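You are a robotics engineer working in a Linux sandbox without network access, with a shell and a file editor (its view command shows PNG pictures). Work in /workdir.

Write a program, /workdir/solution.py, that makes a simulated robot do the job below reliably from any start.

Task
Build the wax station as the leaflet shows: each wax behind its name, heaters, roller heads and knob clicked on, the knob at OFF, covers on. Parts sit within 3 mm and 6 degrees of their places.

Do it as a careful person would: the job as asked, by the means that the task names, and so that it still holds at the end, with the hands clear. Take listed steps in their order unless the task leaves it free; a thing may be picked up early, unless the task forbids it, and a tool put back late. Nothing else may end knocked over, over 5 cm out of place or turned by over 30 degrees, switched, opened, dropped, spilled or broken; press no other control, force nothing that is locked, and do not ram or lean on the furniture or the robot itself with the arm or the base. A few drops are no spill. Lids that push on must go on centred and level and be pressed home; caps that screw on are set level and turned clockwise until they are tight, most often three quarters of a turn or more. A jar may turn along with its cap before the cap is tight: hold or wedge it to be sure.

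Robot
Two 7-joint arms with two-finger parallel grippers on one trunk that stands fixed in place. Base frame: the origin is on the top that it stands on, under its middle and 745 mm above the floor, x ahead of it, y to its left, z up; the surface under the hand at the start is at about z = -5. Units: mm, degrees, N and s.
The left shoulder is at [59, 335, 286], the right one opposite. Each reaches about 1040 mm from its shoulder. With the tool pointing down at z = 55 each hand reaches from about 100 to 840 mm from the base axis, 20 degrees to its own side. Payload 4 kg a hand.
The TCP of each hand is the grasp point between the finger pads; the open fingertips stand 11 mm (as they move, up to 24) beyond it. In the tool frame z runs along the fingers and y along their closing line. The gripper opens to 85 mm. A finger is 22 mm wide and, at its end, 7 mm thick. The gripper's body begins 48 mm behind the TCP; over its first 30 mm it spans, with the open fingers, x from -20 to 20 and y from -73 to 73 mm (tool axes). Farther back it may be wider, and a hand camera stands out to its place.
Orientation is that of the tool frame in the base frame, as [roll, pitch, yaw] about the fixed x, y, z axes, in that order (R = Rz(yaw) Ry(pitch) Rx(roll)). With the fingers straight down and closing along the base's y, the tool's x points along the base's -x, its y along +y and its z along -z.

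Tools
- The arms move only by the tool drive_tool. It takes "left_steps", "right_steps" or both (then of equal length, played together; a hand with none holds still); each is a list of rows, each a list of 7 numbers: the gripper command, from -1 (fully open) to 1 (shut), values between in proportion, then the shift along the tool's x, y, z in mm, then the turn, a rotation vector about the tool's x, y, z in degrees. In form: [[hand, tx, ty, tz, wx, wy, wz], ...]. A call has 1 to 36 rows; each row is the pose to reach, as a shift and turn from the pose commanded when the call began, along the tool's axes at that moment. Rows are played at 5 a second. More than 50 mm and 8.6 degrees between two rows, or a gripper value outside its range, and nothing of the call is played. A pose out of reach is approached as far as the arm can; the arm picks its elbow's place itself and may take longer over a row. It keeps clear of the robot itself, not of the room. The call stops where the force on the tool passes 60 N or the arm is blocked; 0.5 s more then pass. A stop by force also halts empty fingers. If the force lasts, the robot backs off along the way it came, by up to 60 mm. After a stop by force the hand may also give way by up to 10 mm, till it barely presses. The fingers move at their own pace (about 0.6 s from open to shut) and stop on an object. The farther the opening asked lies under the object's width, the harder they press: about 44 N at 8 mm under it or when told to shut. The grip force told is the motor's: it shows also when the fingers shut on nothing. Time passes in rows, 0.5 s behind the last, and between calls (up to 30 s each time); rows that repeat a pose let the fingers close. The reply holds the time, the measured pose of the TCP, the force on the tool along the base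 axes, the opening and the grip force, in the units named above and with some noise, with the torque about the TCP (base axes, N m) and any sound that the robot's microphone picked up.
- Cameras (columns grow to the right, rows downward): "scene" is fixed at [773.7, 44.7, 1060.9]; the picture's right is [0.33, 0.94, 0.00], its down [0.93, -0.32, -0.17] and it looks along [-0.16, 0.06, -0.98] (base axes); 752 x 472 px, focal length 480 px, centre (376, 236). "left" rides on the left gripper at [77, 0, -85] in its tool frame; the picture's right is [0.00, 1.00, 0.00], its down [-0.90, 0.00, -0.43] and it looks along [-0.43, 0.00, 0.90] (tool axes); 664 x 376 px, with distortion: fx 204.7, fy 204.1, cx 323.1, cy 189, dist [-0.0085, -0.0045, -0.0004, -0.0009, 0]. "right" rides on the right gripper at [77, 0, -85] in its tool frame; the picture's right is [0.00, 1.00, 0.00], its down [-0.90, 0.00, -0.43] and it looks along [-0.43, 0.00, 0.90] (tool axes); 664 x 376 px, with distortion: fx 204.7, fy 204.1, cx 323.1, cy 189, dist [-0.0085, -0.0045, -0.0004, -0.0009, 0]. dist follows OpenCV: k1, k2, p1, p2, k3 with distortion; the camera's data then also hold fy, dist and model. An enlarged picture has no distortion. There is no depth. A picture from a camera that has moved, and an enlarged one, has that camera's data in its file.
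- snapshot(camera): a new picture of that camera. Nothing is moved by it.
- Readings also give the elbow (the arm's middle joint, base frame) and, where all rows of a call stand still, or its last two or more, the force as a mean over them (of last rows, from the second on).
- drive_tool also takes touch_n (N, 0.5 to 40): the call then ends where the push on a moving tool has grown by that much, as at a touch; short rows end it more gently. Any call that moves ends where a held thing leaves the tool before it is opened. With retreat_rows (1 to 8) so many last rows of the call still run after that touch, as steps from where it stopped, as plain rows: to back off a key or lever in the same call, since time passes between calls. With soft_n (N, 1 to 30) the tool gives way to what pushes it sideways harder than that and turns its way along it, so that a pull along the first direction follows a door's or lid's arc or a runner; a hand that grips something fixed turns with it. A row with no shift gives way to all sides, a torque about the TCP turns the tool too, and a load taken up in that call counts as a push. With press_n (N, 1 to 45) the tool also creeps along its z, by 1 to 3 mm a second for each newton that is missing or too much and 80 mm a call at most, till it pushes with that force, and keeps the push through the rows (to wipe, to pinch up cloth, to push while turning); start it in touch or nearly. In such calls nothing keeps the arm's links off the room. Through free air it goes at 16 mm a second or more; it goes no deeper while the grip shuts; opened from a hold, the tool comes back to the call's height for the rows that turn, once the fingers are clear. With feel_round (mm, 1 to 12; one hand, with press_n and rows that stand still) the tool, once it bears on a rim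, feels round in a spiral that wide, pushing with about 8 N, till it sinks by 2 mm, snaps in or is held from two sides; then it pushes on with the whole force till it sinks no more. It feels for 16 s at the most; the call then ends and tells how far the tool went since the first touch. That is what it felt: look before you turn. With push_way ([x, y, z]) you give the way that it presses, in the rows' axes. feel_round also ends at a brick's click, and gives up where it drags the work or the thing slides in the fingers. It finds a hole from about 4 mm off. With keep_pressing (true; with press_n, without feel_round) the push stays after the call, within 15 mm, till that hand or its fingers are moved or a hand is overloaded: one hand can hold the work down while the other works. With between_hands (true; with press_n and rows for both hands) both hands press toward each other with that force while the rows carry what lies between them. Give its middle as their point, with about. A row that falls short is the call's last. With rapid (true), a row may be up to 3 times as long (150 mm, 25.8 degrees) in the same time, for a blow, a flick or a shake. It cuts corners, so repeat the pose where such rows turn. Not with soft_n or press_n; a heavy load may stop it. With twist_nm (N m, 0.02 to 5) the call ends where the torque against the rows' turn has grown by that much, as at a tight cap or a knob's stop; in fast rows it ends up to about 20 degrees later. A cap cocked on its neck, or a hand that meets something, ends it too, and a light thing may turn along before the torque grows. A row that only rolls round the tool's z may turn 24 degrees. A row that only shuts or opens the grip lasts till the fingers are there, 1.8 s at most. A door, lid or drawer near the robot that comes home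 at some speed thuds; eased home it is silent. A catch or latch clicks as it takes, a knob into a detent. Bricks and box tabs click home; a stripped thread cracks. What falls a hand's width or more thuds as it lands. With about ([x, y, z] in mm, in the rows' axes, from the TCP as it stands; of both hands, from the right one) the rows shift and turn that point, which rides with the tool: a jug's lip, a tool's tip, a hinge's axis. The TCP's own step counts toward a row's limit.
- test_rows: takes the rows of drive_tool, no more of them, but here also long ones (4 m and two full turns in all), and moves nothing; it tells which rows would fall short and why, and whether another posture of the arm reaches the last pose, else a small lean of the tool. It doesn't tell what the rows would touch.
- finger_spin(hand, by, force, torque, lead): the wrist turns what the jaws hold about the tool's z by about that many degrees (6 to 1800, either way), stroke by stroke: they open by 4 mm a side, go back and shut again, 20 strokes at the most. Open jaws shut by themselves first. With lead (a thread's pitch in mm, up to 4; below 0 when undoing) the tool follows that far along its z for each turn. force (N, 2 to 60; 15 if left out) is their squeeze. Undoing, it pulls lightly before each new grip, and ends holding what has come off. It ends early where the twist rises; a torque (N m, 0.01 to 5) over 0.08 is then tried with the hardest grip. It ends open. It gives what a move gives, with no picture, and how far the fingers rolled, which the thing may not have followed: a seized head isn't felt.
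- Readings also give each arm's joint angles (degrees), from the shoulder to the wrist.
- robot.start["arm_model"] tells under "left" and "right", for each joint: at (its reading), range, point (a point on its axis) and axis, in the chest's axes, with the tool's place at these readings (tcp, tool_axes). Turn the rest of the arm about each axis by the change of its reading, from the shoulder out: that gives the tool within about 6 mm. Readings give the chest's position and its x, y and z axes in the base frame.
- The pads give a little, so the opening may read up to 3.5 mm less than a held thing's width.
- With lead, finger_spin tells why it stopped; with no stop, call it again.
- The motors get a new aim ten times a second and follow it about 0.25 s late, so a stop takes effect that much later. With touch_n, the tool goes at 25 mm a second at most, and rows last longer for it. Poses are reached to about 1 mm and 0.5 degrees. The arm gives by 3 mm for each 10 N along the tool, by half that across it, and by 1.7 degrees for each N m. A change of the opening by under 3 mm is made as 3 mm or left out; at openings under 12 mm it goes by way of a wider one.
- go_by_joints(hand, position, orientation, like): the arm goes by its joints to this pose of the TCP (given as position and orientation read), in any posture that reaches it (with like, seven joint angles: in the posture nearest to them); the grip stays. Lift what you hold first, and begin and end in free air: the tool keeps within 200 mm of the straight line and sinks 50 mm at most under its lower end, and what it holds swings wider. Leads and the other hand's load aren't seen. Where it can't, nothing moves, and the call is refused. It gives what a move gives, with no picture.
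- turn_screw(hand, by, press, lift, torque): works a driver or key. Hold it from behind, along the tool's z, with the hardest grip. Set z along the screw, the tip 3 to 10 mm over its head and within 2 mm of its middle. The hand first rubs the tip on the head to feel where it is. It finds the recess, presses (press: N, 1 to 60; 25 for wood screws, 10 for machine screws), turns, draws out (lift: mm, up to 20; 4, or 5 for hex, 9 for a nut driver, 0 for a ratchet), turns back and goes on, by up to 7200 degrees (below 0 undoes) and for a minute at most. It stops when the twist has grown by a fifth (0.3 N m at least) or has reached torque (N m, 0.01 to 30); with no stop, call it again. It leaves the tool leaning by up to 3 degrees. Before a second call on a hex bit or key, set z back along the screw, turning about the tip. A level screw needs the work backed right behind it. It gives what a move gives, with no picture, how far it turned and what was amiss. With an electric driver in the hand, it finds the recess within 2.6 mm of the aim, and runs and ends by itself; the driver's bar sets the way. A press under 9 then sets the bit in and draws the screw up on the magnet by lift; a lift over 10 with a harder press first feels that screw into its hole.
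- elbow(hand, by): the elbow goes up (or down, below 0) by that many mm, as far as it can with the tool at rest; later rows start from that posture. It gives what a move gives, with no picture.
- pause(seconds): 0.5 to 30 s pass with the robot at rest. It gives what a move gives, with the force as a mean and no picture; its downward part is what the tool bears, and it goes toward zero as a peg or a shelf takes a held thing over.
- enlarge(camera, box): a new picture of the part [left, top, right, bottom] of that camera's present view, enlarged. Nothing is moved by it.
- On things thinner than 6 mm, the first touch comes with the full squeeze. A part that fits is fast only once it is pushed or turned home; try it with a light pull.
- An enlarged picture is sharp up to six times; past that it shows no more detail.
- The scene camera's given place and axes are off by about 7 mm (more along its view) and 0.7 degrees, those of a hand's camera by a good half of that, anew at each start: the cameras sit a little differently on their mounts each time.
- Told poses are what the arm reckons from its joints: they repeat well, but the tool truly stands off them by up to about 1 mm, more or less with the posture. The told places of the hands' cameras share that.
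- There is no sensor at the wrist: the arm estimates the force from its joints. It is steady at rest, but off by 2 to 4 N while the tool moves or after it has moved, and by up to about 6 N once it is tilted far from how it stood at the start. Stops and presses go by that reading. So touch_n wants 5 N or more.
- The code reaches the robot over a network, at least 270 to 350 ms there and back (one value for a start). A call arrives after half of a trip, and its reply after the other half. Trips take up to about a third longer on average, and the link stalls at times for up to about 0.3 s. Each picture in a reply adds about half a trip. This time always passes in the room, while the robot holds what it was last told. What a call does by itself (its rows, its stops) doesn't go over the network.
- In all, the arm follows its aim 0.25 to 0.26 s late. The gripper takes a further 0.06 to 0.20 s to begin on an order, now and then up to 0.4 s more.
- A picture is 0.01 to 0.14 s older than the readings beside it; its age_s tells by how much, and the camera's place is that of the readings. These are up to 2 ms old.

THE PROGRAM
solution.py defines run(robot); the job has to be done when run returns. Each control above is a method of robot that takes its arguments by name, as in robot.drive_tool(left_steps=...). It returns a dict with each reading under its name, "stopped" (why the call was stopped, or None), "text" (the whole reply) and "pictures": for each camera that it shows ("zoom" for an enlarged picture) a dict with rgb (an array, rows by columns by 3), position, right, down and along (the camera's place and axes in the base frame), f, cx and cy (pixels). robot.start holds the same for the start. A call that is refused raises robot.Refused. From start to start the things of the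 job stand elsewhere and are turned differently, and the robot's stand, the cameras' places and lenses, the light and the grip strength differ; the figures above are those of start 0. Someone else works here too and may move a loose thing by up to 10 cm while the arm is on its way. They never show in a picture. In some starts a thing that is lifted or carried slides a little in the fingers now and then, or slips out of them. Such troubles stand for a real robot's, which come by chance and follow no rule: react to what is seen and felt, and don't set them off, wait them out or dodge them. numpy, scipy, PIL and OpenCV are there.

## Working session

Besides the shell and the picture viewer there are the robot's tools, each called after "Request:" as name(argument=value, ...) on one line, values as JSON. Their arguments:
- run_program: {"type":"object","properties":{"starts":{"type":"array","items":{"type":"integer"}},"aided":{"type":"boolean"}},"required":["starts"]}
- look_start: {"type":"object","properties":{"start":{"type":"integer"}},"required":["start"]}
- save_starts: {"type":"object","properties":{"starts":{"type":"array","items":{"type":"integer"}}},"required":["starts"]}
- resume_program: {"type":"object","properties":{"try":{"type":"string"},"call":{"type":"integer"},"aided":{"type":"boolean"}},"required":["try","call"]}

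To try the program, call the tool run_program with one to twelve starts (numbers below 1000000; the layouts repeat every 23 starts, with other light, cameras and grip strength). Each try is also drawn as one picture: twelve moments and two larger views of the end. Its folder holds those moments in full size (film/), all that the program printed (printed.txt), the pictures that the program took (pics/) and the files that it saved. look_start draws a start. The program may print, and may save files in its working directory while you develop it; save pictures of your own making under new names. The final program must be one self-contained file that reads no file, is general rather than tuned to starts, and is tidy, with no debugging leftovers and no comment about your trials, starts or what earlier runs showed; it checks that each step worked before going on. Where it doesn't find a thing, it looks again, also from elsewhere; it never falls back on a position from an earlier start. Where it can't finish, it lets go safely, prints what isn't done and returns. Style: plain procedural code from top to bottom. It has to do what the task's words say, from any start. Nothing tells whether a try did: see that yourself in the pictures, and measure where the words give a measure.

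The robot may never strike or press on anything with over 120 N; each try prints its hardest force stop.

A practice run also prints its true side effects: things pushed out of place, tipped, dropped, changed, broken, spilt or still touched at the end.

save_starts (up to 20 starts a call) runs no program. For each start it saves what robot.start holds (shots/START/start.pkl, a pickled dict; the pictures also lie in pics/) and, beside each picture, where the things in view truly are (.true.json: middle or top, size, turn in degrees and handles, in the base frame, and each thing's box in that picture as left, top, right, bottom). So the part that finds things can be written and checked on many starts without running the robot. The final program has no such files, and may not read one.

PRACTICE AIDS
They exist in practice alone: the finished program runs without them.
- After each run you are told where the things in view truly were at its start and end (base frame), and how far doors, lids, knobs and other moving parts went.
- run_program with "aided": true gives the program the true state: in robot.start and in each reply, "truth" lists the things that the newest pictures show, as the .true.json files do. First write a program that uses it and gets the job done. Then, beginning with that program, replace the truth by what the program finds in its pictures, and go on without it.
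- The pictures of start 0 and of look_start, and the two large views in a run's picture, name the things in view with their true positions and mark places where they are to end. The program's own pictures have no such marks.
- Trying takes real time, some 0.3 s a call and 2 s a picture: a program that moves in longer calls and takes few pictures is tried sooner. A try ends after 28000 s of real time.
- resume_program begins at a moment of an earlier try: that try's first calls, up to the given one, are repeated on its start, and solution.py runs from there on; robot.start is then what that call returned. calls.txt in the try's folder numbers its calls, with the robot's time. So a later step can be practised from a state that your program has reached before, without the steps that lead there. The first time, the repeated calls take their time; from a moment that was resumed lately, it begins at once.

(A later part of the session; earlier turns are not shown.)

```bash
cd /workdir && cat src/60_robot.py src/65_paths.py src/70_room.py
```

```text
# ----------------------------------------------------------------------------------------------
# Driving the robot. A step that goes wrong raises RuntimeError; the main loop then recovers.
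# ----------------------------------------------------------------------------------------------

ROW_MM, ROW_DEGREES = 34.0, 7.0
ROWS_PER_CALL, DEGREES_PER_CALL = 36, 135
GIVE_PER_NEWTON = np.array([0.0, 0.0, 0.38])
FULL_OPENING = 85.0


def call(job, control, **arguments):
    try:
        reply = getattr(job["robot"], control)(**arguments)
    except job["robot"].Refused as refusal:
        raise RuntimeError(f"{control} was refused: {refusal}") from refusal
    if "left_position" in reply:
        job["reading"] = reply
    job["clicks"] += any(sound in str(reply.get("heard")) for sound in ("snap", "click"))
    return reply


def tool_of(job, hand):
    return tool_pose(job["reading"], hand)


def force_on(job, hand):
    return np.array(job["reading"][hand + "_wrist_force"])


def opening_of(job, hand):
    return job["reading"][hand + "_width"]


def note_aim(job, hand, asked):
    """Rows count from the commanded pose, which is not told: it is reckoned along, and reset when far off."""
    force = force_on(job, hand)
    felt = shift(-force * GIVE_PER_NEWTON * (norm(force) > 8)) @ tool_of(job, hand)
    miss = step_between(asked, felt)
    job["aim"][hand] = nudged(asked, miss * (0.25 if norm(miss[:3]) < 1.5 and norm(miss[3:]) < 0.8 else 1))


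def drive(job, hand, poses, **options):
    """Plays the poses as rows. Tells whether a touch ended them."""
    grip = float(1 - 2 * job["opening"][hand] / FULL_OPENING)
    swing = sum(norm(step_between(a, b)[3:]) for a, b in zip(poses, poses[1:]))
    for chunk in np.array_split(np.array(poses), np.ceil(max(len(poses) / ROWS_PER_CALL, swing / DEGREES_PER_CALL))):
        rows = [[grip, *step_between(job["aim"][hand], pose).round(3).tolist()] for pose in chunk]
        stopped = call(job, "drive_tool", **{hand + "_steps": rows}, **options)["stopped"]
        note_aim(job, hand, chunk[-1])
        held = job["held"][hand]
        if held and ("left the tool" in str(stopped) or opening_of(job, hand) < 8):
            held["part"].update(state="lost", pose=tool_of(job, hand) @ held["in_tool"])
            job["held"][hand] = None
            raise RuntimeError(f"the {held['part']['name']} slipped out of the fingers")
        if "left the tool" in str(stopped):
            return False
        if stopped and not options:
            raise RuntimeError(stopped)
        if stopped:
            return True
    return False


def rows_along(poses, pace=1.0):
    """Evenly spaced poses along a chain of poses, with shorter steps at both ends."""
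    steps = np.array([step_between(a, b) for a, b in zip(poses, poses[1:])])
    cost = np.maximum(norm(steps[:, :3], axis=1) / ROW_MM, norm(steps[:, 3:], axis=1) / ROW_DEGREES) / pace + 1e-6
    strides = np.ones(int(np.ceil(cost.sum() + (cost.sum() > 0.4))))
    strides[[0, -1]] = 0.5
    marks = np.interp(strides.cumsum() / strides.sum() * cost.sum(), np.r_[0, cost.cumsum()], np.arange(len(poses)))
    whole = np.minimum(marks.astype(int), len(steps) - 1)
    return [nudged(poses[k], steps[k] * (mark - k)) for k, mark in zip(whole, marks)]


def glide(job, hand, goal, pace=0.5, **options):
    return drive(job, hand, rows_along([job["aim"][hand], goal], pace), **options)


def feel_along(job, hand, poses, force=7.0):
    """Goes slowly through the poses. Tells whether it met something first."""
    return drive(job, hand, rows_along([job["aim"][hand], *poses], 0.13), touch_n=force)


def set_opening(job, hand, width):
    width = float(np.clip(width, 0, FULL_OPENING))
    if width != job["opening"][hand]:
        job["opening"][hand] = width
        drive(job, hand, [job["aim"][hand]] * 2)


def raise_elbow(job, hand):
    """Rows let the elbow drift aside. It is brought back on top in steps so short that the tool hardly sways."""
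    tool = job["aim"][hand]
    orientation = Rotation.from_matrix(tool[:3, :3]).as_euler("xyz", degrees=True)
    for _ in range(8):
        joints, wanted = np.array(job["reading"][hand + "_joint angles"]), posture(hand, tool)[2]
        if wanted is None or abs(joints[2]) < 18:
            return
        like = joints + (wanted - joints) * min(1, 30 / abs(joints[2]))
        try:
            call(job, "go_by_joints", hand=hand, position=tool[:3, 3].tolist(), orientation=orientation.tolist(),
                 like=like.tolist())
        except RuntimeError:
            return
        note_aim(job, hand, tool)


def look(job, camera, point, radius):
    """An enlarged view of the ball of that radius round the point."""
    whole = job["cameras"][camera]
    pose = told_camera(whole) if camera == "scene" else tool_of(job, camera) @ CAMERA_MOUNT
    local = carry(inv(pose @ job["correction"][camera]), point)
    size = np.array(whole["rgb"].shape[1::-1])
    half = size / size[1] * np.clip(whole["f"] * radius / max(local[2], 30), size[1] / 12, size[1] * 0.45)
    middle = np.clip(local[:2] / max(local[2], 30) * whole["f"] + (whole["cx"], whole["cy"]), half, size - half)
    reply = call(job, "enlarge", camera=camera, box=np.r_[middle - half, middle + half].astype(int).tolist())
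    body = joined([robot_boxes(job["reading"], hand) for hand in HANDS])
    return make_view(reply["pictures"]["zoom"], job["correction"][camera], job["tint"][camera],
                     body[gaps(box((-1, -1, -1), (1, 1, 1), pose), body) > 2])


# ----------------------------------------------------------------------------------------------
# Ways through free air.
# ----------------------------------------------------------------------------------------------

RESTS = dict(left=tool_at((300, 600, 330), 130), right=tool_at((300, -600, 330), -130))
TRAVEL_GAP, SLIDING_ROOM = 14.0, 10.0
CLOSE_STANCES = ((-60, 5, 26, 300), (-20, 32, 0, 300), (20, -12, 0, 300), (60, 5, -26, 300))
CLEAR_SIGHT = carry(turn([0, -10, 0]), Z)


def part_boxes(part, pose=None):
    return placed(part["pose"] if pose is None else pose, BOXES[part["kind"]])


def things(job, *left_out):
    """The boxes of the dock and of the parts that stand or lie about."""
    return joined([part_boxes(part) for part in job["parts"]
                   if part["state"] in ("loose", "set") and not any(part is other for other in left_out)])


def obstacles(job, hand, *left_out):
    other = OTHER[hand]
    return joined([things(job, *left_out), *job["room"].values(), job["unseen"], TRUNK,
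                   placed(RESTS[other], hand_boxes(FULL_OPENING)), arm_boxes(*posture(other, RESTS[other])[1])])


def moving_boxes(job, hand):
    held = job["held"][hand]
    if held:
        return joined([hand_boxes(round(opening_of(job, hand))), part_boxes(held["part"], held["in_tool"])])
    return joined([hand_boxes(round(width)) for width in {round(opening_of(job, hand)), round(job["opening"][hand])}])


def taut(heights):
    """The heights of a string drawn tight over these."""
    result = np.array(heights, float)
    for i, j in itertools.combinations(range(len(heights)), 2):
        result[i:j + 1] = np.maximum(result[i:j + 1], np.linspace(heights[i], heights[j], j - i + 1))
    return result


def crossing(hand, start, goal, bulge, moving, fixed):
    """Poses from over the start to over the goal that clear the fixed boxes, or None if out of reach.

    Tall things that an end lies close to may be passed as closely.
    """
    at_ends = np.minimum(gaps(placed(start, moving), fixed), gaps(placed(goal, moving), fixed))
    tall = corners(fixed)[:, 2].reshape(-1, 8).max(1) > 280
    margins = np.where(tall, np.minimum(at_ends - 1, TRAVEL_GAP), TRAVEL_GAP)
    ends = np.array([np.r_[pose[:3, 3], np.hstack(lean_and_yaw(hand, pose))] for pose in (start, goal)])
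    change = ends[1] - ends[0]
    count = int(max((norm(change[:2]) + norm(bulge)) / 16, norm(change[3:]) / 8)) + 2
    poses = []
    for t in np.linspace(0, 1, count):
        mix = ends[0] + t * change
        pose = tool_at(mix[:3] + bulge * np.sin(np.pi * t), mix[6], mix[3:6])
        while pose[2, 3] < 480 and (lack := (margins - gaps(placed(pose, moving), fixed)).max()) > 0:
            pose[2, 3] += max(lack, 5)
        poses.append(pose)
    poses = np.array(poses)
    poses[:, 2, 3] = taut(poses[:, 2, 3])
    if poses[:, 2, 3].max() < 480 and all(posture(hand, pose)[0] > 0 for pose in poses[1:]):
        return list(poses)
    return None


def route(job, hand, goal):
    """Poses from over the hand to over the goal; straight if that is in reach and low enough, else in a bow.

    A part is not carried out past the table's edge if there is another way.
    """
    start, moving = job["aim"][hand], moving_boxes(job, hand)
    fixed = placed(np.eye(4), obstacles(job, hand), SLIDING_ROOM if job["held"][hand] else 0)
    out = ((start[:3, 3] + goal[:3, 3]) / 2 - SHOULDERS[hand]) * (1, 1, 0)
    best, least = None, np.inf
    for bow, way in [(0, 0), *itertools.product((50, 100, 170), (0, 180, 90, -90))]:
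        if bow >= least:
            break
        poses = crossing(hand, start, goal, carry(turn(way * Z), bow * out / norm(out)), moving, fixed)
        if poses:
            places = np.array(poses)[:, :3, 3]
            cost = bow + places[:, 2].max() - places[[0, -1], 2].max()
            if job["held"][hand]:
                cost += 10 * max(0, -140 - carry(inv(job["table"]), places)[:, 1].min())
            if cost < least:
                best, least = poses, cost
    if best is None:
        raise RuntimeError(f"the {hand} hand finds no free way")
    return best


def is_at(job, hand, goal, within=4.0):
    return norm(step_between(goal, tool_of(job, hand)) * (1, 1, 1, 2, 2, 2)) < within


def go_to(job, hand, goal):
    """Goes up, across and down."""
    pace = 0.8 if job["held"][hand] else 1.0
    for _ in range(3):
        poses = route(job, hand, goal)
        bearings = [heading(carry(pose, -WRIST_TO_TCP * Z) - SHOULDERS[hand]) for pose in poses]
        rows = rows_along([job["aim"][hand], poses[0]], pace)
        for stretch in np.array_split(poses, 1 + np.ptp(bearings) // 60):
            drive(job, hand, rows + rows_along([rows[-1], *stretch], pace))
            raise_elbow(job, hand)
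            rows = [job["aim"][hand]]
        if not is_at(job, hand, goal, 2):
            glide(job, hand, goal, pace)
        if is_at(job, hand, goal):
            return
    raise RuntimeError(f"the {hand} hand did not get where it was sent")


def rest(job, hand):
    if not is_at(job, hand, RESTS[hand], 20):
        go_to(job, hand, RESTS[hand])


def clear_the_view(job):
    """Lifts both hands, turns their last joints away from their limits, and sends them to rest."""
    for hand in HANDS:
        model, tool = job["robot"].start["arm_model"][hand], job["aim"][hand]
        raised = shift(0, 0, max(0, RESTS[hand][2, 3] - tool[2, 3])) @ tool
        unwind = -0.5 * model["at"][6] * np.array(model["axis"][6]) @ tool[:3, :3]
        drive(job, hand, rows_along([tool, raised, raised @ turn(unwind)]))
        raise_elbow(job, hand)
        rest(job, hand)


def travel(job, hand, goal):
    """One hand works at a time: the other makes way first."""
    rest(job, OTHER[hand])
    go_to(job, hand, goal)


def nearer_hand(point):
    return min(HANDS, key=lambda hand: abs(norm((point - SHOULDERS[hand])[:2]) - 380))


def viewpoint(job, hand, point, spin, outward, sideways, distance):
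    """A free tool pose whose camera looks at the point; the angles count from the line shoulder to point."""
    bearing = heading(point - SHOULDERS[hand])
    moving, fixed = moving_boxes(job, hand), obstacles(job, hand)
    for more_lean, farther in sorted(itertools.product(range(-40, 60, 8), (0, 50, 100, 150, -60)),
                                     key=lambda change: abs(change[0]) + abs(change[1]) / 6):
        tool = tool_at((0, 0, 0), bearing + 180 + spin, carry(turn([0, 0, bearing]), (sideways, -outward - more_lean, 0)))
        tool[:3, 3] = point - carry(tool, CAMERA_MOUNT[:3, 3] + CLEAR_SIGHT * (distance + farther))
        if posture(hand, tool)[0] > 12 and tool[2, 3] < 420 and least_gap(placed(tool, moving), fixed) > TRAVEL_GAP:
            return tool
    return None


def look_round(job, hand, point, radius, stances):
    """Views of the point from each stance that the hand can take."""
    views = []
    job["opening"][hand] = FULL_OPENING
    tools = [tool for stance in stances if (tool := viewpoint(job, hand, point, *stance)) is not None]
    if tools and norm(turn_of(inv(job["aim"][hand]) @ tools[-1])) < norm(turn_of(inv(job["aim"][hand]) @ tools[0])):
        tools.reverse()
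    for tool in tools:
        travel(job, hand, tool)
        views.append(look(job, hand, point, radius))
    return views


# ----------------------------------------------------------------------------------------------
# Finding the dock, truing the cameras on it, and finding what stands round it.
# ----------------------------------------------------------------------------------------------

TRUING_STANCES = ((-95, 0, 0, 270), (-50, 10, 22, 380), (0, 32, 0, 290), (50, 10, -22, 380), (95, 0, 0, 270))


def find_dock(view):
    """The dock in an overview, sought round each blue patch that may be one of its labels."""
    _, _, sizes, middles = cv2.connectedComponentsWithStats(np.uint8(colour_distances(view, "azure") < 2))
    seeds = on_level(view, middles[1:][sizes[1:, cv2.CC_STAT_AREA] > 30], DOCK_HEIGHT)
    best = None, 0.0
    for seed, yaw in itertools.product(seeds[norm(seeds, axis=1) < 1000], range(0, 360, 3)):
        pose = shift(seed) @ turn([0, 0, yaw]) @ shift(0, -LABEL_Y, 0)
        moves = (grid((4, 4, 0), (4, 4, 1)) + np.outer(POCKETS, X)[:, None]).reshape(-1, 3) @ pose[:3, :3].T
        scores = edge_scores([view], SHAPES["dock"], pose, moves, 3, least=1200)
        if scores.max() > best[1]:
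            best = shift(moves[scores.argmax()]) @ pose, scores.max()
    return best


def read_labels(dock, views):
    """The waxes' names from pocket to pocket, as the colours of the dock's labels tell them."""
    def votes(wax, x):
        return colour_votes(views, wax, carry(dock["pose"], ring(48, 12, 4, 0.4, x, LABEL_Y)), 1)[0].sum()

    return max(itertools.permutations(WAXES), key=lambda order: sum(map(votes, order, POCKETS)))


def tint_of(views, dock, correction):
    """The colour cast of a camera, as the dock's bare plate shows it."""
    points = carry(dock["pose"], list(itertools.product(range(-150, 150, 10), (-52, 31), [0])))
    colours = []
    for view in views:
        pixels = project(dict(view, pose=view["told"] @ correction), points)[0]
        colours.extend(sampled(view["rgb"], pixels[None])[0][in_picture(view, pixels)] / DOCK_COLOUR + 0.01)
    tints = np.array(colours) / np.mean(colours, axis=1, keepdims=True)
    return np.median(np.r_[tints[np.ptp(tints, axis=1) < 0.3], np.ones((1, 3))], axis=0)


def true_camera(job, camera, views, doubt):
    """Reckons from its views of the dock how the camera really sits and tints, and where the dock is.

    Doubt is how far off, in mm, the dock's known place may be. Tells whether the views sufficed.
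    """
    dock, shape, seen = job["dock"], SHAPES["dock"], []
    for view in views:
        guess = search([view], shape, dock["pose"], (36, 36, 24), 3, 4)[0]
        guess = search([view], shape, guess, (5, 5, 9), 1.5, 1.5)[0]
        pose, share = fit([view], shape, guess, (4, 4, 6, 0.7, 0.7, 1), 2, slack=0.01)
        if share > 0.55:
            match = match_edges(view, shape, pose, 0.6, NO_BOXES)
            trusted = (np.abs(edge_misses(view, match, pose)) < 0.5) & (match["own"][:, 2] > 0)
            seen.append((view, match, np.sqrt(match["sure"] * match["length"] * trusted / 10) / 0.1))
    if len(seen) < (1 if camera == "scene" else 3):
        return False
    mount = (8, 8, 16, 0.7, 0.7, 0.7) if camera == "scene" else (4, 4, 7, 0.4, 0.4, 0.4)
    place = np.minimum(doubt * np.repeat((1, 0.1), 3), (20, 20, 20, 0.3, 0.3, 3))
    spreads = np.r_[place, mount, np.tile(np.repeat((0.25, 0.05), 3), len(seen))]

    def misses(steps):
        pose, rows = nudged(dock["pose"], steps[:6]), [steps / spreads]
        for (view, match, weight), jitter in zip(seen, steps[12:].reshape(-1, 6)):
            moved = dict(view, pose=nudged(nudged(view["told"], steps[6:12]), jitter))
            rows.append(edge_misses(moved, match, pose) * weight)
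        return np.concatenate(rows)

    steps = least_squares(misses, np.zeros(len(spreads)), x_scale=spreads).x
    dock["pose"] = nudged(dock["pose"], steps[:6])
    job["correction"][camera] = nudged(np.eye(4), steps[6:12])
    job["tint"][camera] = tint_of([view for view, _, _ in seen], dock, job["correction"][camera])
    for view in views:
        view.update(pose=view["told"] @ job["correction"][camera], tint=job["tint"][camera])
    return True


def cloth_boxes(views, table):
    """The teal cloth as a mound of columns that rise from its outline."""
    cells = grid((800, 320, 0), (20, 20, 1))
    votes, voters = colour_votes(views, "teal", carry(table, cells + 10 * Z), 2)
    covered = np.uint8((votes > 0.7 * voters).reshape(81, 33))
    heights = np.minimum(24 * (cv2.distanceTransform(covered, cv2.DIST_L2, 3).ravel() - 1.5), 60)
    return joined([box(cell - (10, 10, 0), cell + (10, 10, height), table)
                   for cell, height in zip(cells, heights) if height > 0])


def map_room(job, views):
    """Places the table, the mat, the leaflet, the towel tray and the cloth."""
    ground = job["dock"]["pose"] @ shift(0, 0, -DOCK_HEIGHT - MAT_HEIGHT)
    table = job["table"] = search(views, SHAPES["mat"], ground, (130, 110, 0), 6, 6)[0]
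    job["room"].update(table=box((-900, -400, -60), (900, 700, 0), table), mat=placed(table, BOXES["mat"]),
                       cloth=cloth_boxes(views, table))
    for name, side, reach in (("leaflet", (0, 250, 0), (240, 110, 0)), ("tray", (-590, 0, 0), (100, 90, 0))):
        near = best_views(views, carry(table, np.add(side, 60 * Z)), 3, NO_BOXES) + views[:1]
        pose = search(near, SHAPES[name], table @ shift(side), reach, 20, 10)[0]
        job["room"][name] = placed(search(near, SHAPES[name], pose, (12, 12, 0), 3, 3)[0], BOXES[name])
```

```bash
cd /workdir && cat src/75_parts.py src/80_grasps.py
```

```text
# ----------------------------------------------------------------------------------------------
# Finding the parts, however they stand or lie. A way of lying is given by what is up in the
# part's own frame.
# ----------------------------------------------------------------------------------------------

PAINT = dict(knob="white", heater="white", head="white", cover="purple")
PAINTED_POINTS = dict(knob=ring(10, 10, 0, 10), heater=ring(56, 30, 0, 42.5), wax=ring(44, 16, 0, 66),
                      head=ring(30, 10, 0, 11), cover=ring(40, 18, 0, 61))
TOP_POINTS = dict(knob=ring(10, 10, 0, 18), heater=ring(57, 31, 0, 84), wax=ring(24, 6, 0, 111),
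                  head=ring(30, 8, 0, 16), cover=ring(40, 18, 0, 61))
PAINT_WITHIN = dict(knob=1, heater=12, wax=6, head=1, cover=2)
SIDE_ANGLES = dict(knob=(90, 105), heater=(90,), wax=(76, 90, 104), head=(90, 128), cover=(90,))
SURE_SHARE, FAIR_SHARE = 0.8, 0.56


def unit(polar, azimuth):
    return carry(turn([0, 0, azimuth]) @ turn([0, polar, 0]), Z)


def ways_to_lie(kind):
    """Standing, then lying on a side or on its head, then leaning in any way."""
    resting = [unit(polar, 90) for polar in SIDE_ANGLES[kind]]
    resting += [X] * (kind != "knob") + [-Z] * (kind in ("knob", "heater", "cover"))
    leaning = [unit(polar, azimuth) for polar in np.arange(0, 181, 22.5)
               for azimuth in np.linspace(0, 180, 1 if kind == "knob" else 1 + int(7.5 * np.sin(np.radians(polar))), False)]
    return [Z], resting, leaning


def paint_of(part):
    return PAINT.get(part["kind"]) or part["name"].split()[0]


def middle_of(part, pose=None):
    return carry(part["pose"] if pose is None else pose, SIZES[part["kind"]][2] / 2 * Z)


def tilt_of(pose):
    return angle_between(pose[:3, 2], Z)


def ground_level(job, points):
    return level_under(points, joined([job["room"]["table"], job["room"]["mat"]]))


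def screens(job, *left_out):
    """What may hide a part."""
    return joined([things(job, *left_out), job["room"]["leaflet"][:1], job["room"]["tray"], TRUNK])


def proposals(views, part, up, spots, blockers, thorough):
    """Scored poses of the part, lying that way on those of the spots over which its colour shows."""
    kind, shape = part["kind"], SHAPES[part["kind"]]
    tipped = turn(swing_onto(up, Z)) @ shift(-PAINTED_POINTS[kind].mean(0))
    seeds = spots - carry(tipped, shape["edges"][0])[:, 2].min() * Z
    seeds = seeds[colour_votes(views, paint_of(part), seeds, PAINT_WITHIN[kind])[0] >= 2]
    votes, voters = colour_votes(views, paint_of(part), seeds, PAINT_WITHIN[kind],
                                 *((blockers, 1) if thorough else (placed(np.eye(4), blockers, PAINT_WITHIN[kind]), 2)))
    seeds = seeds[(votes >= 2) & (votes >= 0.6 * voters)]
    on_end = abs(up[2]) > 0.999
    yaws = [0] if on_end and kind == "knob" else range(0, 180 if on_end else 360, 8 if max(SIZES[kind]) > 80 else 12)
    tiles = (seeds // (70, 70, 100)) @ (1, 100, 10000)
    for tile in np.unique(tiles):
        members = seeds[tiles == tile]
        middle = members.mean(0)
        near = best_views(views, middle, 3, NO_BOXES) if len(members) > 3 else []
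        for yaw in yaws if near else []:
            pose = turn([0, 0, yaw]) @ tipped
            scores = []
            for view in near:
                scores.append(edge_scores([view], shape, shift(middle) @ pose, members - middle, 2.5))
                if np.mean(scores, 0).max() < 0.45:
                    break
            else:
                yield np.mean(scores, 0).max(), shift(members[np.mean(scores, 0).argmax()]) @ pose


def upright(job, views, part, pose, blockers):
    """A pose that is nearly upright, made exactly so; a knob is also turned as its pointer shows."""
    shape, pose = SHAPES[part["kind"]], levelled(pose, job["table"])
    if part["kind"] == "knob":
        yaws = np.arange(0, 360, 3)
        points = carry(pose, [[unit(90, yaw + 90) * radius + 20.3 * Z for radius in range(3, 11)] for yaw in yaws])
        colours = [sampled(view["rgb"], project(view, points)[0]).astype(float) for view in views]
        pose = pose @ turn([0, 0, yaws[sum((c[..., 0] - c[..., 1]).sum(1) for c in colours).argmax()]])
    return fit(views, shape, pose, (3, 3, 0.7, 0.01, 0.01, 4), 1.5, blockers)


def is_supported(job, part, pose):
    """Whether the part could stay so: it cuts into nothing, and rests on one thing or leans on two."""
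    clearances = gaps(part_boxes(part, pose), joined([things(job, part), *job["room"].values()]))
    up = pose[2, :3]
    up = unit(tilt_of(pose), 90) if part["kind"] == "knob" else np.r_[np.abs(up[:2]), up[2]]
    resting = any(angle_between(up, one) < 10 for way in ways_to_lie(part["kind"])[:2] for one in way)
    return clearances.min() > -4.5 and (clearances < 5).sum() >= (1 if resting else 2)


def examined(job, views, part, guess):
    """The merit, the share of edges found and the pose of the part near a rough guess."""
    kind, shape, blockers = part["kind"], SHAPES[part["kind"]], screens(job, part)
    near = best_views(views, middle_of(part, guess), 5, blockers)
    if len(near) < 2:
        return 0.0, 0.0, guess
    guess = search(near, shape, guess, (6, 6, 0), 7, 1.5, blockers, shift(middle_of(part, guess)))[0]
    pose, share = max((fit(near, shape, guess, (2 * reach,) * 3 + (1.6 * reach,) * 3, reach, blockers) for reach in (2, 5)),
                      key=lambda reading: reading[1])
    if tilt_of(pose) < 6 or tilt_of(guess) < 1:
        level_pose, level_share = upright(job, near, part, pose, blockers)
        if level_share > share - 0.12:
            pose, share = level_pose, level_share
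    if not is_supported(job, part, pose):
        return 0.0, 0.0, pose
    votes, voters = colour_votes(near, paint_of(part), carry(pose, PAINTED_POINTS[kind]), 1, blockers)
    painted = votes.sum() / max(voters.sum(), 1)
    return share + 0.2 * painted + 0.04 * (tilt_of(pose) < 1), share * min(1, 0.5 + painted), pose


def best_reading(job, views, part, guesses):
    """The best of the guesses and of their upside-down twins."""
    over = shift(0, 0, SIZES[part["kind"]][2] - 8 * (part["kind"] == "wax")) @ turn([180, 0, 0])
    results = []
    for guess in guesses:
        results.append(examined(job, views, part, guess))
        results.append(examined(job, views, part, (results[-1][2] if results[-1][1] > 0.4 else guess) @ over))
    return max(results, key=lambda result: result[0], default=(0.0, 0.0, None))


def ranked(scored_poses):
    return [pose for _, pose in sorted(scored_poses, key=lambda one: -one[0])]


def recognise(job, views, wanted, way, spots, thorough):
    """Places as many of the wanted, alike parts as the views show lying in that way."""
    model, blockers = wanted[0], screens(job)
    ways = ways_to_lie(model["kind"])
    poses = ranked(one for up in ways[way] for one in proposals(views, model, up, spots, blockers, thorough))
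    failures = 0
    while wanted and poses and failures < 2 + 3 * way + len(wanted):
        guess = poses[0]
        merit, share, pose = best_reading(job, views, model, [guess])
        if 0.45 < share < SURE_SHARE:
            close = spots[norm((spots - middle_of(model, pose))[:, :2], axis=1) < 40]
            rivals = [ranked(proposals(views, model, up, close, blockers, True))[:1] for up in ways[0] + ways[1]]
            merit, share, pose = max((merit, share, pose), best_reading(job, views, model, sum(rivals, [])),
                                     key=lambda result: result[0])
        DEBUG(model["name"], way, middle_of(model, pose), tilt_of(pose), merit, share)
        if share > FAIR_SHARE:
            part = min(wanted, key=lambda one: norm(one["pose"][:3, 3] - pose[:3, 3]))
            part.update(state="loose", pose=pose)
            wanted = [one for one in wanted if one is not part]
            poses = [one for one in poses if least_gap(part_boxes(part), part_boxes(part, one)) > -6]
        else:
            failures += 1
            poses = [one for one in poses if norm(middle_of(model, one) - middle_of(model, guess)) > 12
                     or np.abs(np.diag(one[:3, :3].T @ guess[:3, :3])).min() < 0.9]


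def lost_parts(job):
    return [part for part in job["parts"] if part["state"] == "lost"]


def loose_parts(job):
    return [part for part in job["parts"] if part["state"] == "loose"]


def find_parts(job, views, area, thorough):
    """Places the lost parts that the views show over the area's points: large ones first, plain cases first."""
    floor = np.c_[area[:, :2], ground_level(job, area)]
    tops = np.c_[area[:, :2], level_under(area, placed(np.eye(4), things(job), (8, 8, 0)))]
    tops = tops[np.isfinite(tops[:, 2])]
    for kinds, way in itertools.product((("wax", "heater", "cover"), ("head", "knob")), range(3 if thorough else 2)):
        for name in dict.fromkeys(part["name"] for part in lost_parts(job) if part["kind"] in kinds):
            wanted = [part for part in lost_parts(job) if part["name"] == name]
            recognise(job, views, wanted, way, np.r_[floor, tops] if thorough else floor, thorough)


# ----------------------------------------------------------------------------------------------
# Choosing a hand and a grasp, and a spot to stand a part on when it cannot be fitted as it lies.
# ----------------------------------------------------------------------------------------------

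GRIP_HEIGHTS = dict(knob=(10,), heater=(64, 46), wax=(94, 74, 55), head=(9,), cover=(44, 31))
BITES = dict(knob=(14, 18, 12), heater=(30, 24, 18), wax=(28, 23, 19, 15), head=(20, 18, 16, 14), cover=(28, 22, 17))
HOVER, PUSH_LENGTH = 70.0, 45.0
SIDES = (Y, -Y, X, -X)
MOST_LEAN, MOST_FITTING_LEAN = 62.0, 32.0


@functools.lru_cache(None)
def grasps(kind):
    """Tool poses in the part's frame. The bite is how far the fingers reach over the part."""
    length, width, height = SIZES[kind]
    result = []
    for yaw, pitch, level, (rank, bite) in itertools.product(
            range(0, 360, 30 if kind == "knob" else 90), sorted({*range(-180, 180, 15), -22, 22, -8, 8}),
            GRIP_HEIGHTS[kind], enumerate(BITES[kind])):
        span, beside = (length, width) if yaw % 180 else (width, length)
        back = unit(pitch, 0)
        surface = min(beside / 2 / (abs(back[0]) + 1e-9), (height - level if back[2] > 0 else level) / (abs(back[2]) + 1e-9))
        pose = (shift(0, 0, level) @ turn([0, 0, yaw]) @ turn([0, pitch, 0]) @ FINGERS_DOWN
                @ shift(0, 0, bite - surface - fingertip(span)))
        if (pitch % 180 or level == GRIP_HEIGHTS[kind][0]) and least_gap(placed(pose, hand_boxes(span)[2:]), BOXES[kind]) > 1:
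            result.append(dict(pose=pose, span=span, bite=bite, cost=7 * rank + 25 * (span > width)))
    return result


def reach_cost(hand, tool, rise, most_lean):
    """The cost of coming to this tool pose along the fingers and of rising from it."""
    lean = angle_between(tool[:3, 2], -Z)
    if lean > most_lean:
        return np.inf
    spare = min(posture(hand, pose)[0] for pose in (tool, tool @ shift(0, 0, -HOVER), shift(0, 0, rise) @ tool))
    return 0.3 * lean + 0.01 * lean ** 2 + 1.5 * max(0, 22 - spare) if spare > 5 else np.inf


def finger_room(tool, span, fixed, ground):
    """The cost of crowding round this tool pose, and the widest handy opening that fits there."""
    if least_gap(placed(tool, hand_boxes(span)), ground) > 1.4 and least_gap(placed(tool, hand_boxes(span)[4:]), ground) > 6:
        for play in (10, 7, 4.5, 3):
            opening = min(span + 2 * play, FULL_OPENING)
            swept = joined([placed(tool @ shift(0, 0, -back), hand_boxes(opening)) for back in (0, 20, 45, HOVER)]
                           + [placed(shift(0, 0, up) @ tool, hand_boxes(span)) for up in (0, 25)])
            gap = least_gap(swept, fixed)
            if gap > play / 3 + 0.5:
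                return 3 * (10 - play) + 2 * max(0, 8 - gap), opening
            if gap < -play:
                break
    return np.inf, None


def surroundings(job, hand, part):
    """The boxes that the hand keeps well off, and those of the ground, which it may come close to."""
    ground = joined([job["room"]["table"], job["room"]["mat"]])
    fixed = obstacles(job, hand, part)
    return fixed[fixed[:, 3, 0] < 300], ground


def is_pinned(job, part):
    """Whether something lies over the part. What it is fitted on does not count."""
    others = screens(job, part)
    others = others[gaps(part_boxes(part), others) > -5]
    return any(least_gap(part_boxes(part, shift(0, 0, up) @ part["pose"]), others) < -4 for up in (12, 30, 60))


def mishap_cost(part, tool):
    """A grasp that is much like one that went wrong costs more."""
    return 60 * sum(norm((tool - tried)[:3, 3]) < 20 and norm((tool - tried)[:3, :3]) < 0.6 for tried in part["tried"])


def pick_options(part, pose):
    """Hands and grasps that reach the part at this pose, with their costs."""
    options = []
    for hand in HANDS:
        stretch = 0.03 * norm((pose[:3, 3] - SHOULDERS[hand])[:2])
        for grasp in grasps(part["kind"]) if stretch < 30 else []:
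            cost = grasp["cost"] + stretch + reach_cost(hand, pose @ grasp["pose"], 50, MOST_LEAN)
            if cost < np.inf:
                options.append(dict(cost=cost + mishap_cost(part, pose @ grasp["pose"]), hand=hand, grasp=grasp, start=pose))
    return options


def cheapest(job, part, plans, further_cost=lambda plan: 0):
    """The cheapest of the plans that leaves the fingers room at both of its ends."""
    around = {hand: surroundings(job, hand, part) for hand in HANDS}
    best, known = dict(cost=np.inf), {}
    for plan in sorted(plans, key=lambda one: one["cost"]):
        if plan["cost"] + 6 >= best["cost"]:
            break
        cost, openings = plan["cost"], []
        for pose in (plan["start"], plan["goal"]):
            key = plan["hand"], id(plan["grasp"]), id(pose)
            if key not in known and cost < best["cost"] and pose is not None:
                known[key] = finger_room(pose @ plan["grasp"]["pose"], plan["grasp"]["span"], *around[plan["hand"]])
            crowding, opening = known.get(key, (0, None))
            cost += crowding
            openings.append(opening)
        if cost < best["cost"] and (cost := cost + further_cost(plan)) < best["cost"]:
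            best = dict(plan, cost=cost, part=part, openings=openings)
    return best if best["cost"] < np.inf else None


def plan_fitting(job, part, pose, seat):
    """The best way to take the part from this pose straight to its seat, if there is one."""
    goals = [seat_pose(seat) @ turn([0, 0, yaw]) for yaw in ((0,) if part["kind"] == "knob" else (0, 180))]
    rise = ENTRIES[part["kind"]] + 35
    return cheapest(job, part, [
        dict(option, goal=goal,
             cost=option["cost"] + 1.5 * reach_cost(option["hand"], goal @ option["grasp"]["pose"], rise, MOST_FITTING_LEAN))
        for option in pick_options(part, pose) for goal in goals])


def free_places(job, part, ups, near):
    """Poses in which the part would rest on the mat with room round it, with their costs."""
    spots = carry(job["table"], grid((350, 100, 0), (25, 25, 1)) + MAT_HEIGHT * Z)
    others = screens(job, part)
    room = gaps(others, joined([box(spot - (30, 30, 0), spot + (30, 30, 100)) for spot in spots]))
    costs = 0.05 * norm(spots - near, axis=1) + np.maximum(0, 30 - room)
    places = []
    for _ in range(9):
        spot, cost = spots[costs.argmin()], costs.min()
        costs[norm(spots - spot, axis=1) < 70] = np.inf
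        for up, yaw in itertools.product(ups, range(0, 360, 30)):
            lying = turn([0, 0, yaw]) @ turn(swing_onto(up, Z)) @ shift(0, 0, -SIZES[part["kind"]][2] / 2)
            lift = -carry(lying, SHAPES[part["kind"]]["edges"][0])[:, 2].min()
            pose = job["table"] @ shift(carry(inv(job["table"]), spot) + lift * Z) @ lying
            overhang = np.abs(carry(inv(job["table"]), corners(part_boxes(part, pose))))[:, :2] - (388, 138)
            if overhang.max() < 0 and least_gap(part_boxes(part, pose), others) > 12:
                places.append((cost, pose))
    return places


def plan_standing(job, part, options, ups, further_cost):
    """The best way to set the part down on the mat with one of these sides up."""
    around = {hand: surroundings(job, hand, part) for hand in HANDS}
    plans, verdicts = [], {}
    for up in ups:
        suited = [one for one in options if angle_between(one["grasp"]["pose"][:3, 2], -up) < MOST_LEAN]
        roomy = (one for one in sorted(suited, key=lambda one: one["cost"]) if one["start"] is None or finger_room(
            one["start"] @ one["grasp"]["pose"], one["grasp"]["span"], *around[one["hand"]])[1])
        for option, (cost, goal) in itertools.product(itertools.islice(roomy, 40), free_places(job, part, [up], part["pose"][:3, 3])):
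            cost += option["cost"] + reach_cost(option["hand"], goal @ option["grasp"]["pose"], 60, MOST_LEAN)
            plans.append(dict(option, goal=goal, cost=cost))

    def verdict(plan):
        if id(plan["goal"]) not in verdicts:
            verdicts[id(plan["goal"])] = further_cost(plan["goal"])
        return verdicts[id(plan["goal"])]

    return cheapest(job, part, plans, verdict)


def plan_upright(job, part, seat):
    """Standing the part up where it can then be fitted from."""
    return plan_standing(job, part, pick_options(part, part["pose"]), [Z],
                         lambda pose: 0 if plan_fitting(job, part, pose, seat) else np.inf)


def plan_lying(job, part):
    """Laying the part down where it can then be stood up from."""
    def further_cost(pose):
        for one in pick_options(part, pose):
            if one["cost"] < 105 and angle_between(one["grasp"]["pose"][:3, 2], -Z) < 46:
                if finger_room(pose @ one["grasp"]["pose"], one["grasp"]["span"], *surroundings(job, one["hand"], part))[0] < 8:
                    return 0
        return np.inf

    return plan_standing(job, part, pick_options(part, part["pose"]), SIDES, further_cost)


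def pushing_tools(part, way):
    """Tool poses with the shut fingertips just behind the part, with their costs."""
    own = part_boxes(part)
    foot = np.r_[middle_of(part)[:2], corners(own)[:, 2].min()]
    for spin, lean, aside, height in itertools.product(
            (0, 90, 180, 270), (0 * Y, 15 * Y, 30 * Y, 20 * X, -20 * X), (0, -12, 12, -24, 24), (9, 16)):
        tool = (shift(foot) @ turn(heading(way) * Z) @ tool_at((0, aside, height), spin, lean) @ shift(-fingertip(0) * Z))
        if least_gap(placed(tool, hand_boxes(0)[:2]), own) < -6:
            while (gap := least_gap(placed(tool, hand_boxes(0)), own)) < 2.5:
                tool = shift(-way * (3 - gap)) @ tool
            yield abs(aside) + height + 5 * (spin % 180 > 0) + mishap_cost(part, tool), tool


def plan_pushing(job, part):
    """Pushing a low part out of a tight corner."""
    walls, others = screens(job, part), joined([things(job, part), *job["room"].values(), TRUNK])

    def gap(move, boxes):
        return least_gap(part_boxes(part, shift(move + 3 * Z) @ part["pose"]), boxes)

    moves = [unit(90, way) * PUSH_LENGTH for way in range(0, 360, 15)]
    moves = [move for move in moves if gap(move, walls) > gap(0 * Z, walls) + 8
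             and min(gap(move * share, others) for share in (0.25, 0.5, 0.75, 1)) > min(gap(0 * Z, others), 2) - 1
             and carry(inv(job["table"]), middle_of(part) + move)[1] > -130]
    if np.ptp(corners(part_boxes(part))[:, 2]) > 55:
        return None
    for move in sorted(moves, key=lambda one: -gap(one, walls)):
        goal = shift(move) @ part["pose"]
        plan = cheapest(job, part, [
            dict(cost=cost + sum(reach_cost(hand, pose, 40, MOST_LEAN) for pose in (tool, shift(move) @ tool)),
                 hand=hand, grasp=dict(pose=inv(part["pose"]) @ tool, span=0), start=part["pose"], goal=goal)
            for cost, tool in pushing_tools(part, move / PUSH_LENGTH) for hand in HANDS])
        if plan:
            return plan
    return None


def plan_clearing(job, part):
    """Moving the nearest loose thing out of the part's way."""
    def distance(other, pose=None):
        return least_gap(part_boxes(part), part_boxes(other, pose))

    others = [other for other in loose_parts(job) if other is not part]
    for other, ups in itertools.product(sorted(others, key=distance), ([Z], SIDES)):
        if distance(other) < 60 and not is_pinned(job, other):
            plan = plan_standing(job, other, pick_options(other, other["pose"]), ups,
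                                 lambda pose: 0 if distance(other, pose) > 70 else np.inf)
            if plan:
                return plan
    return None
```

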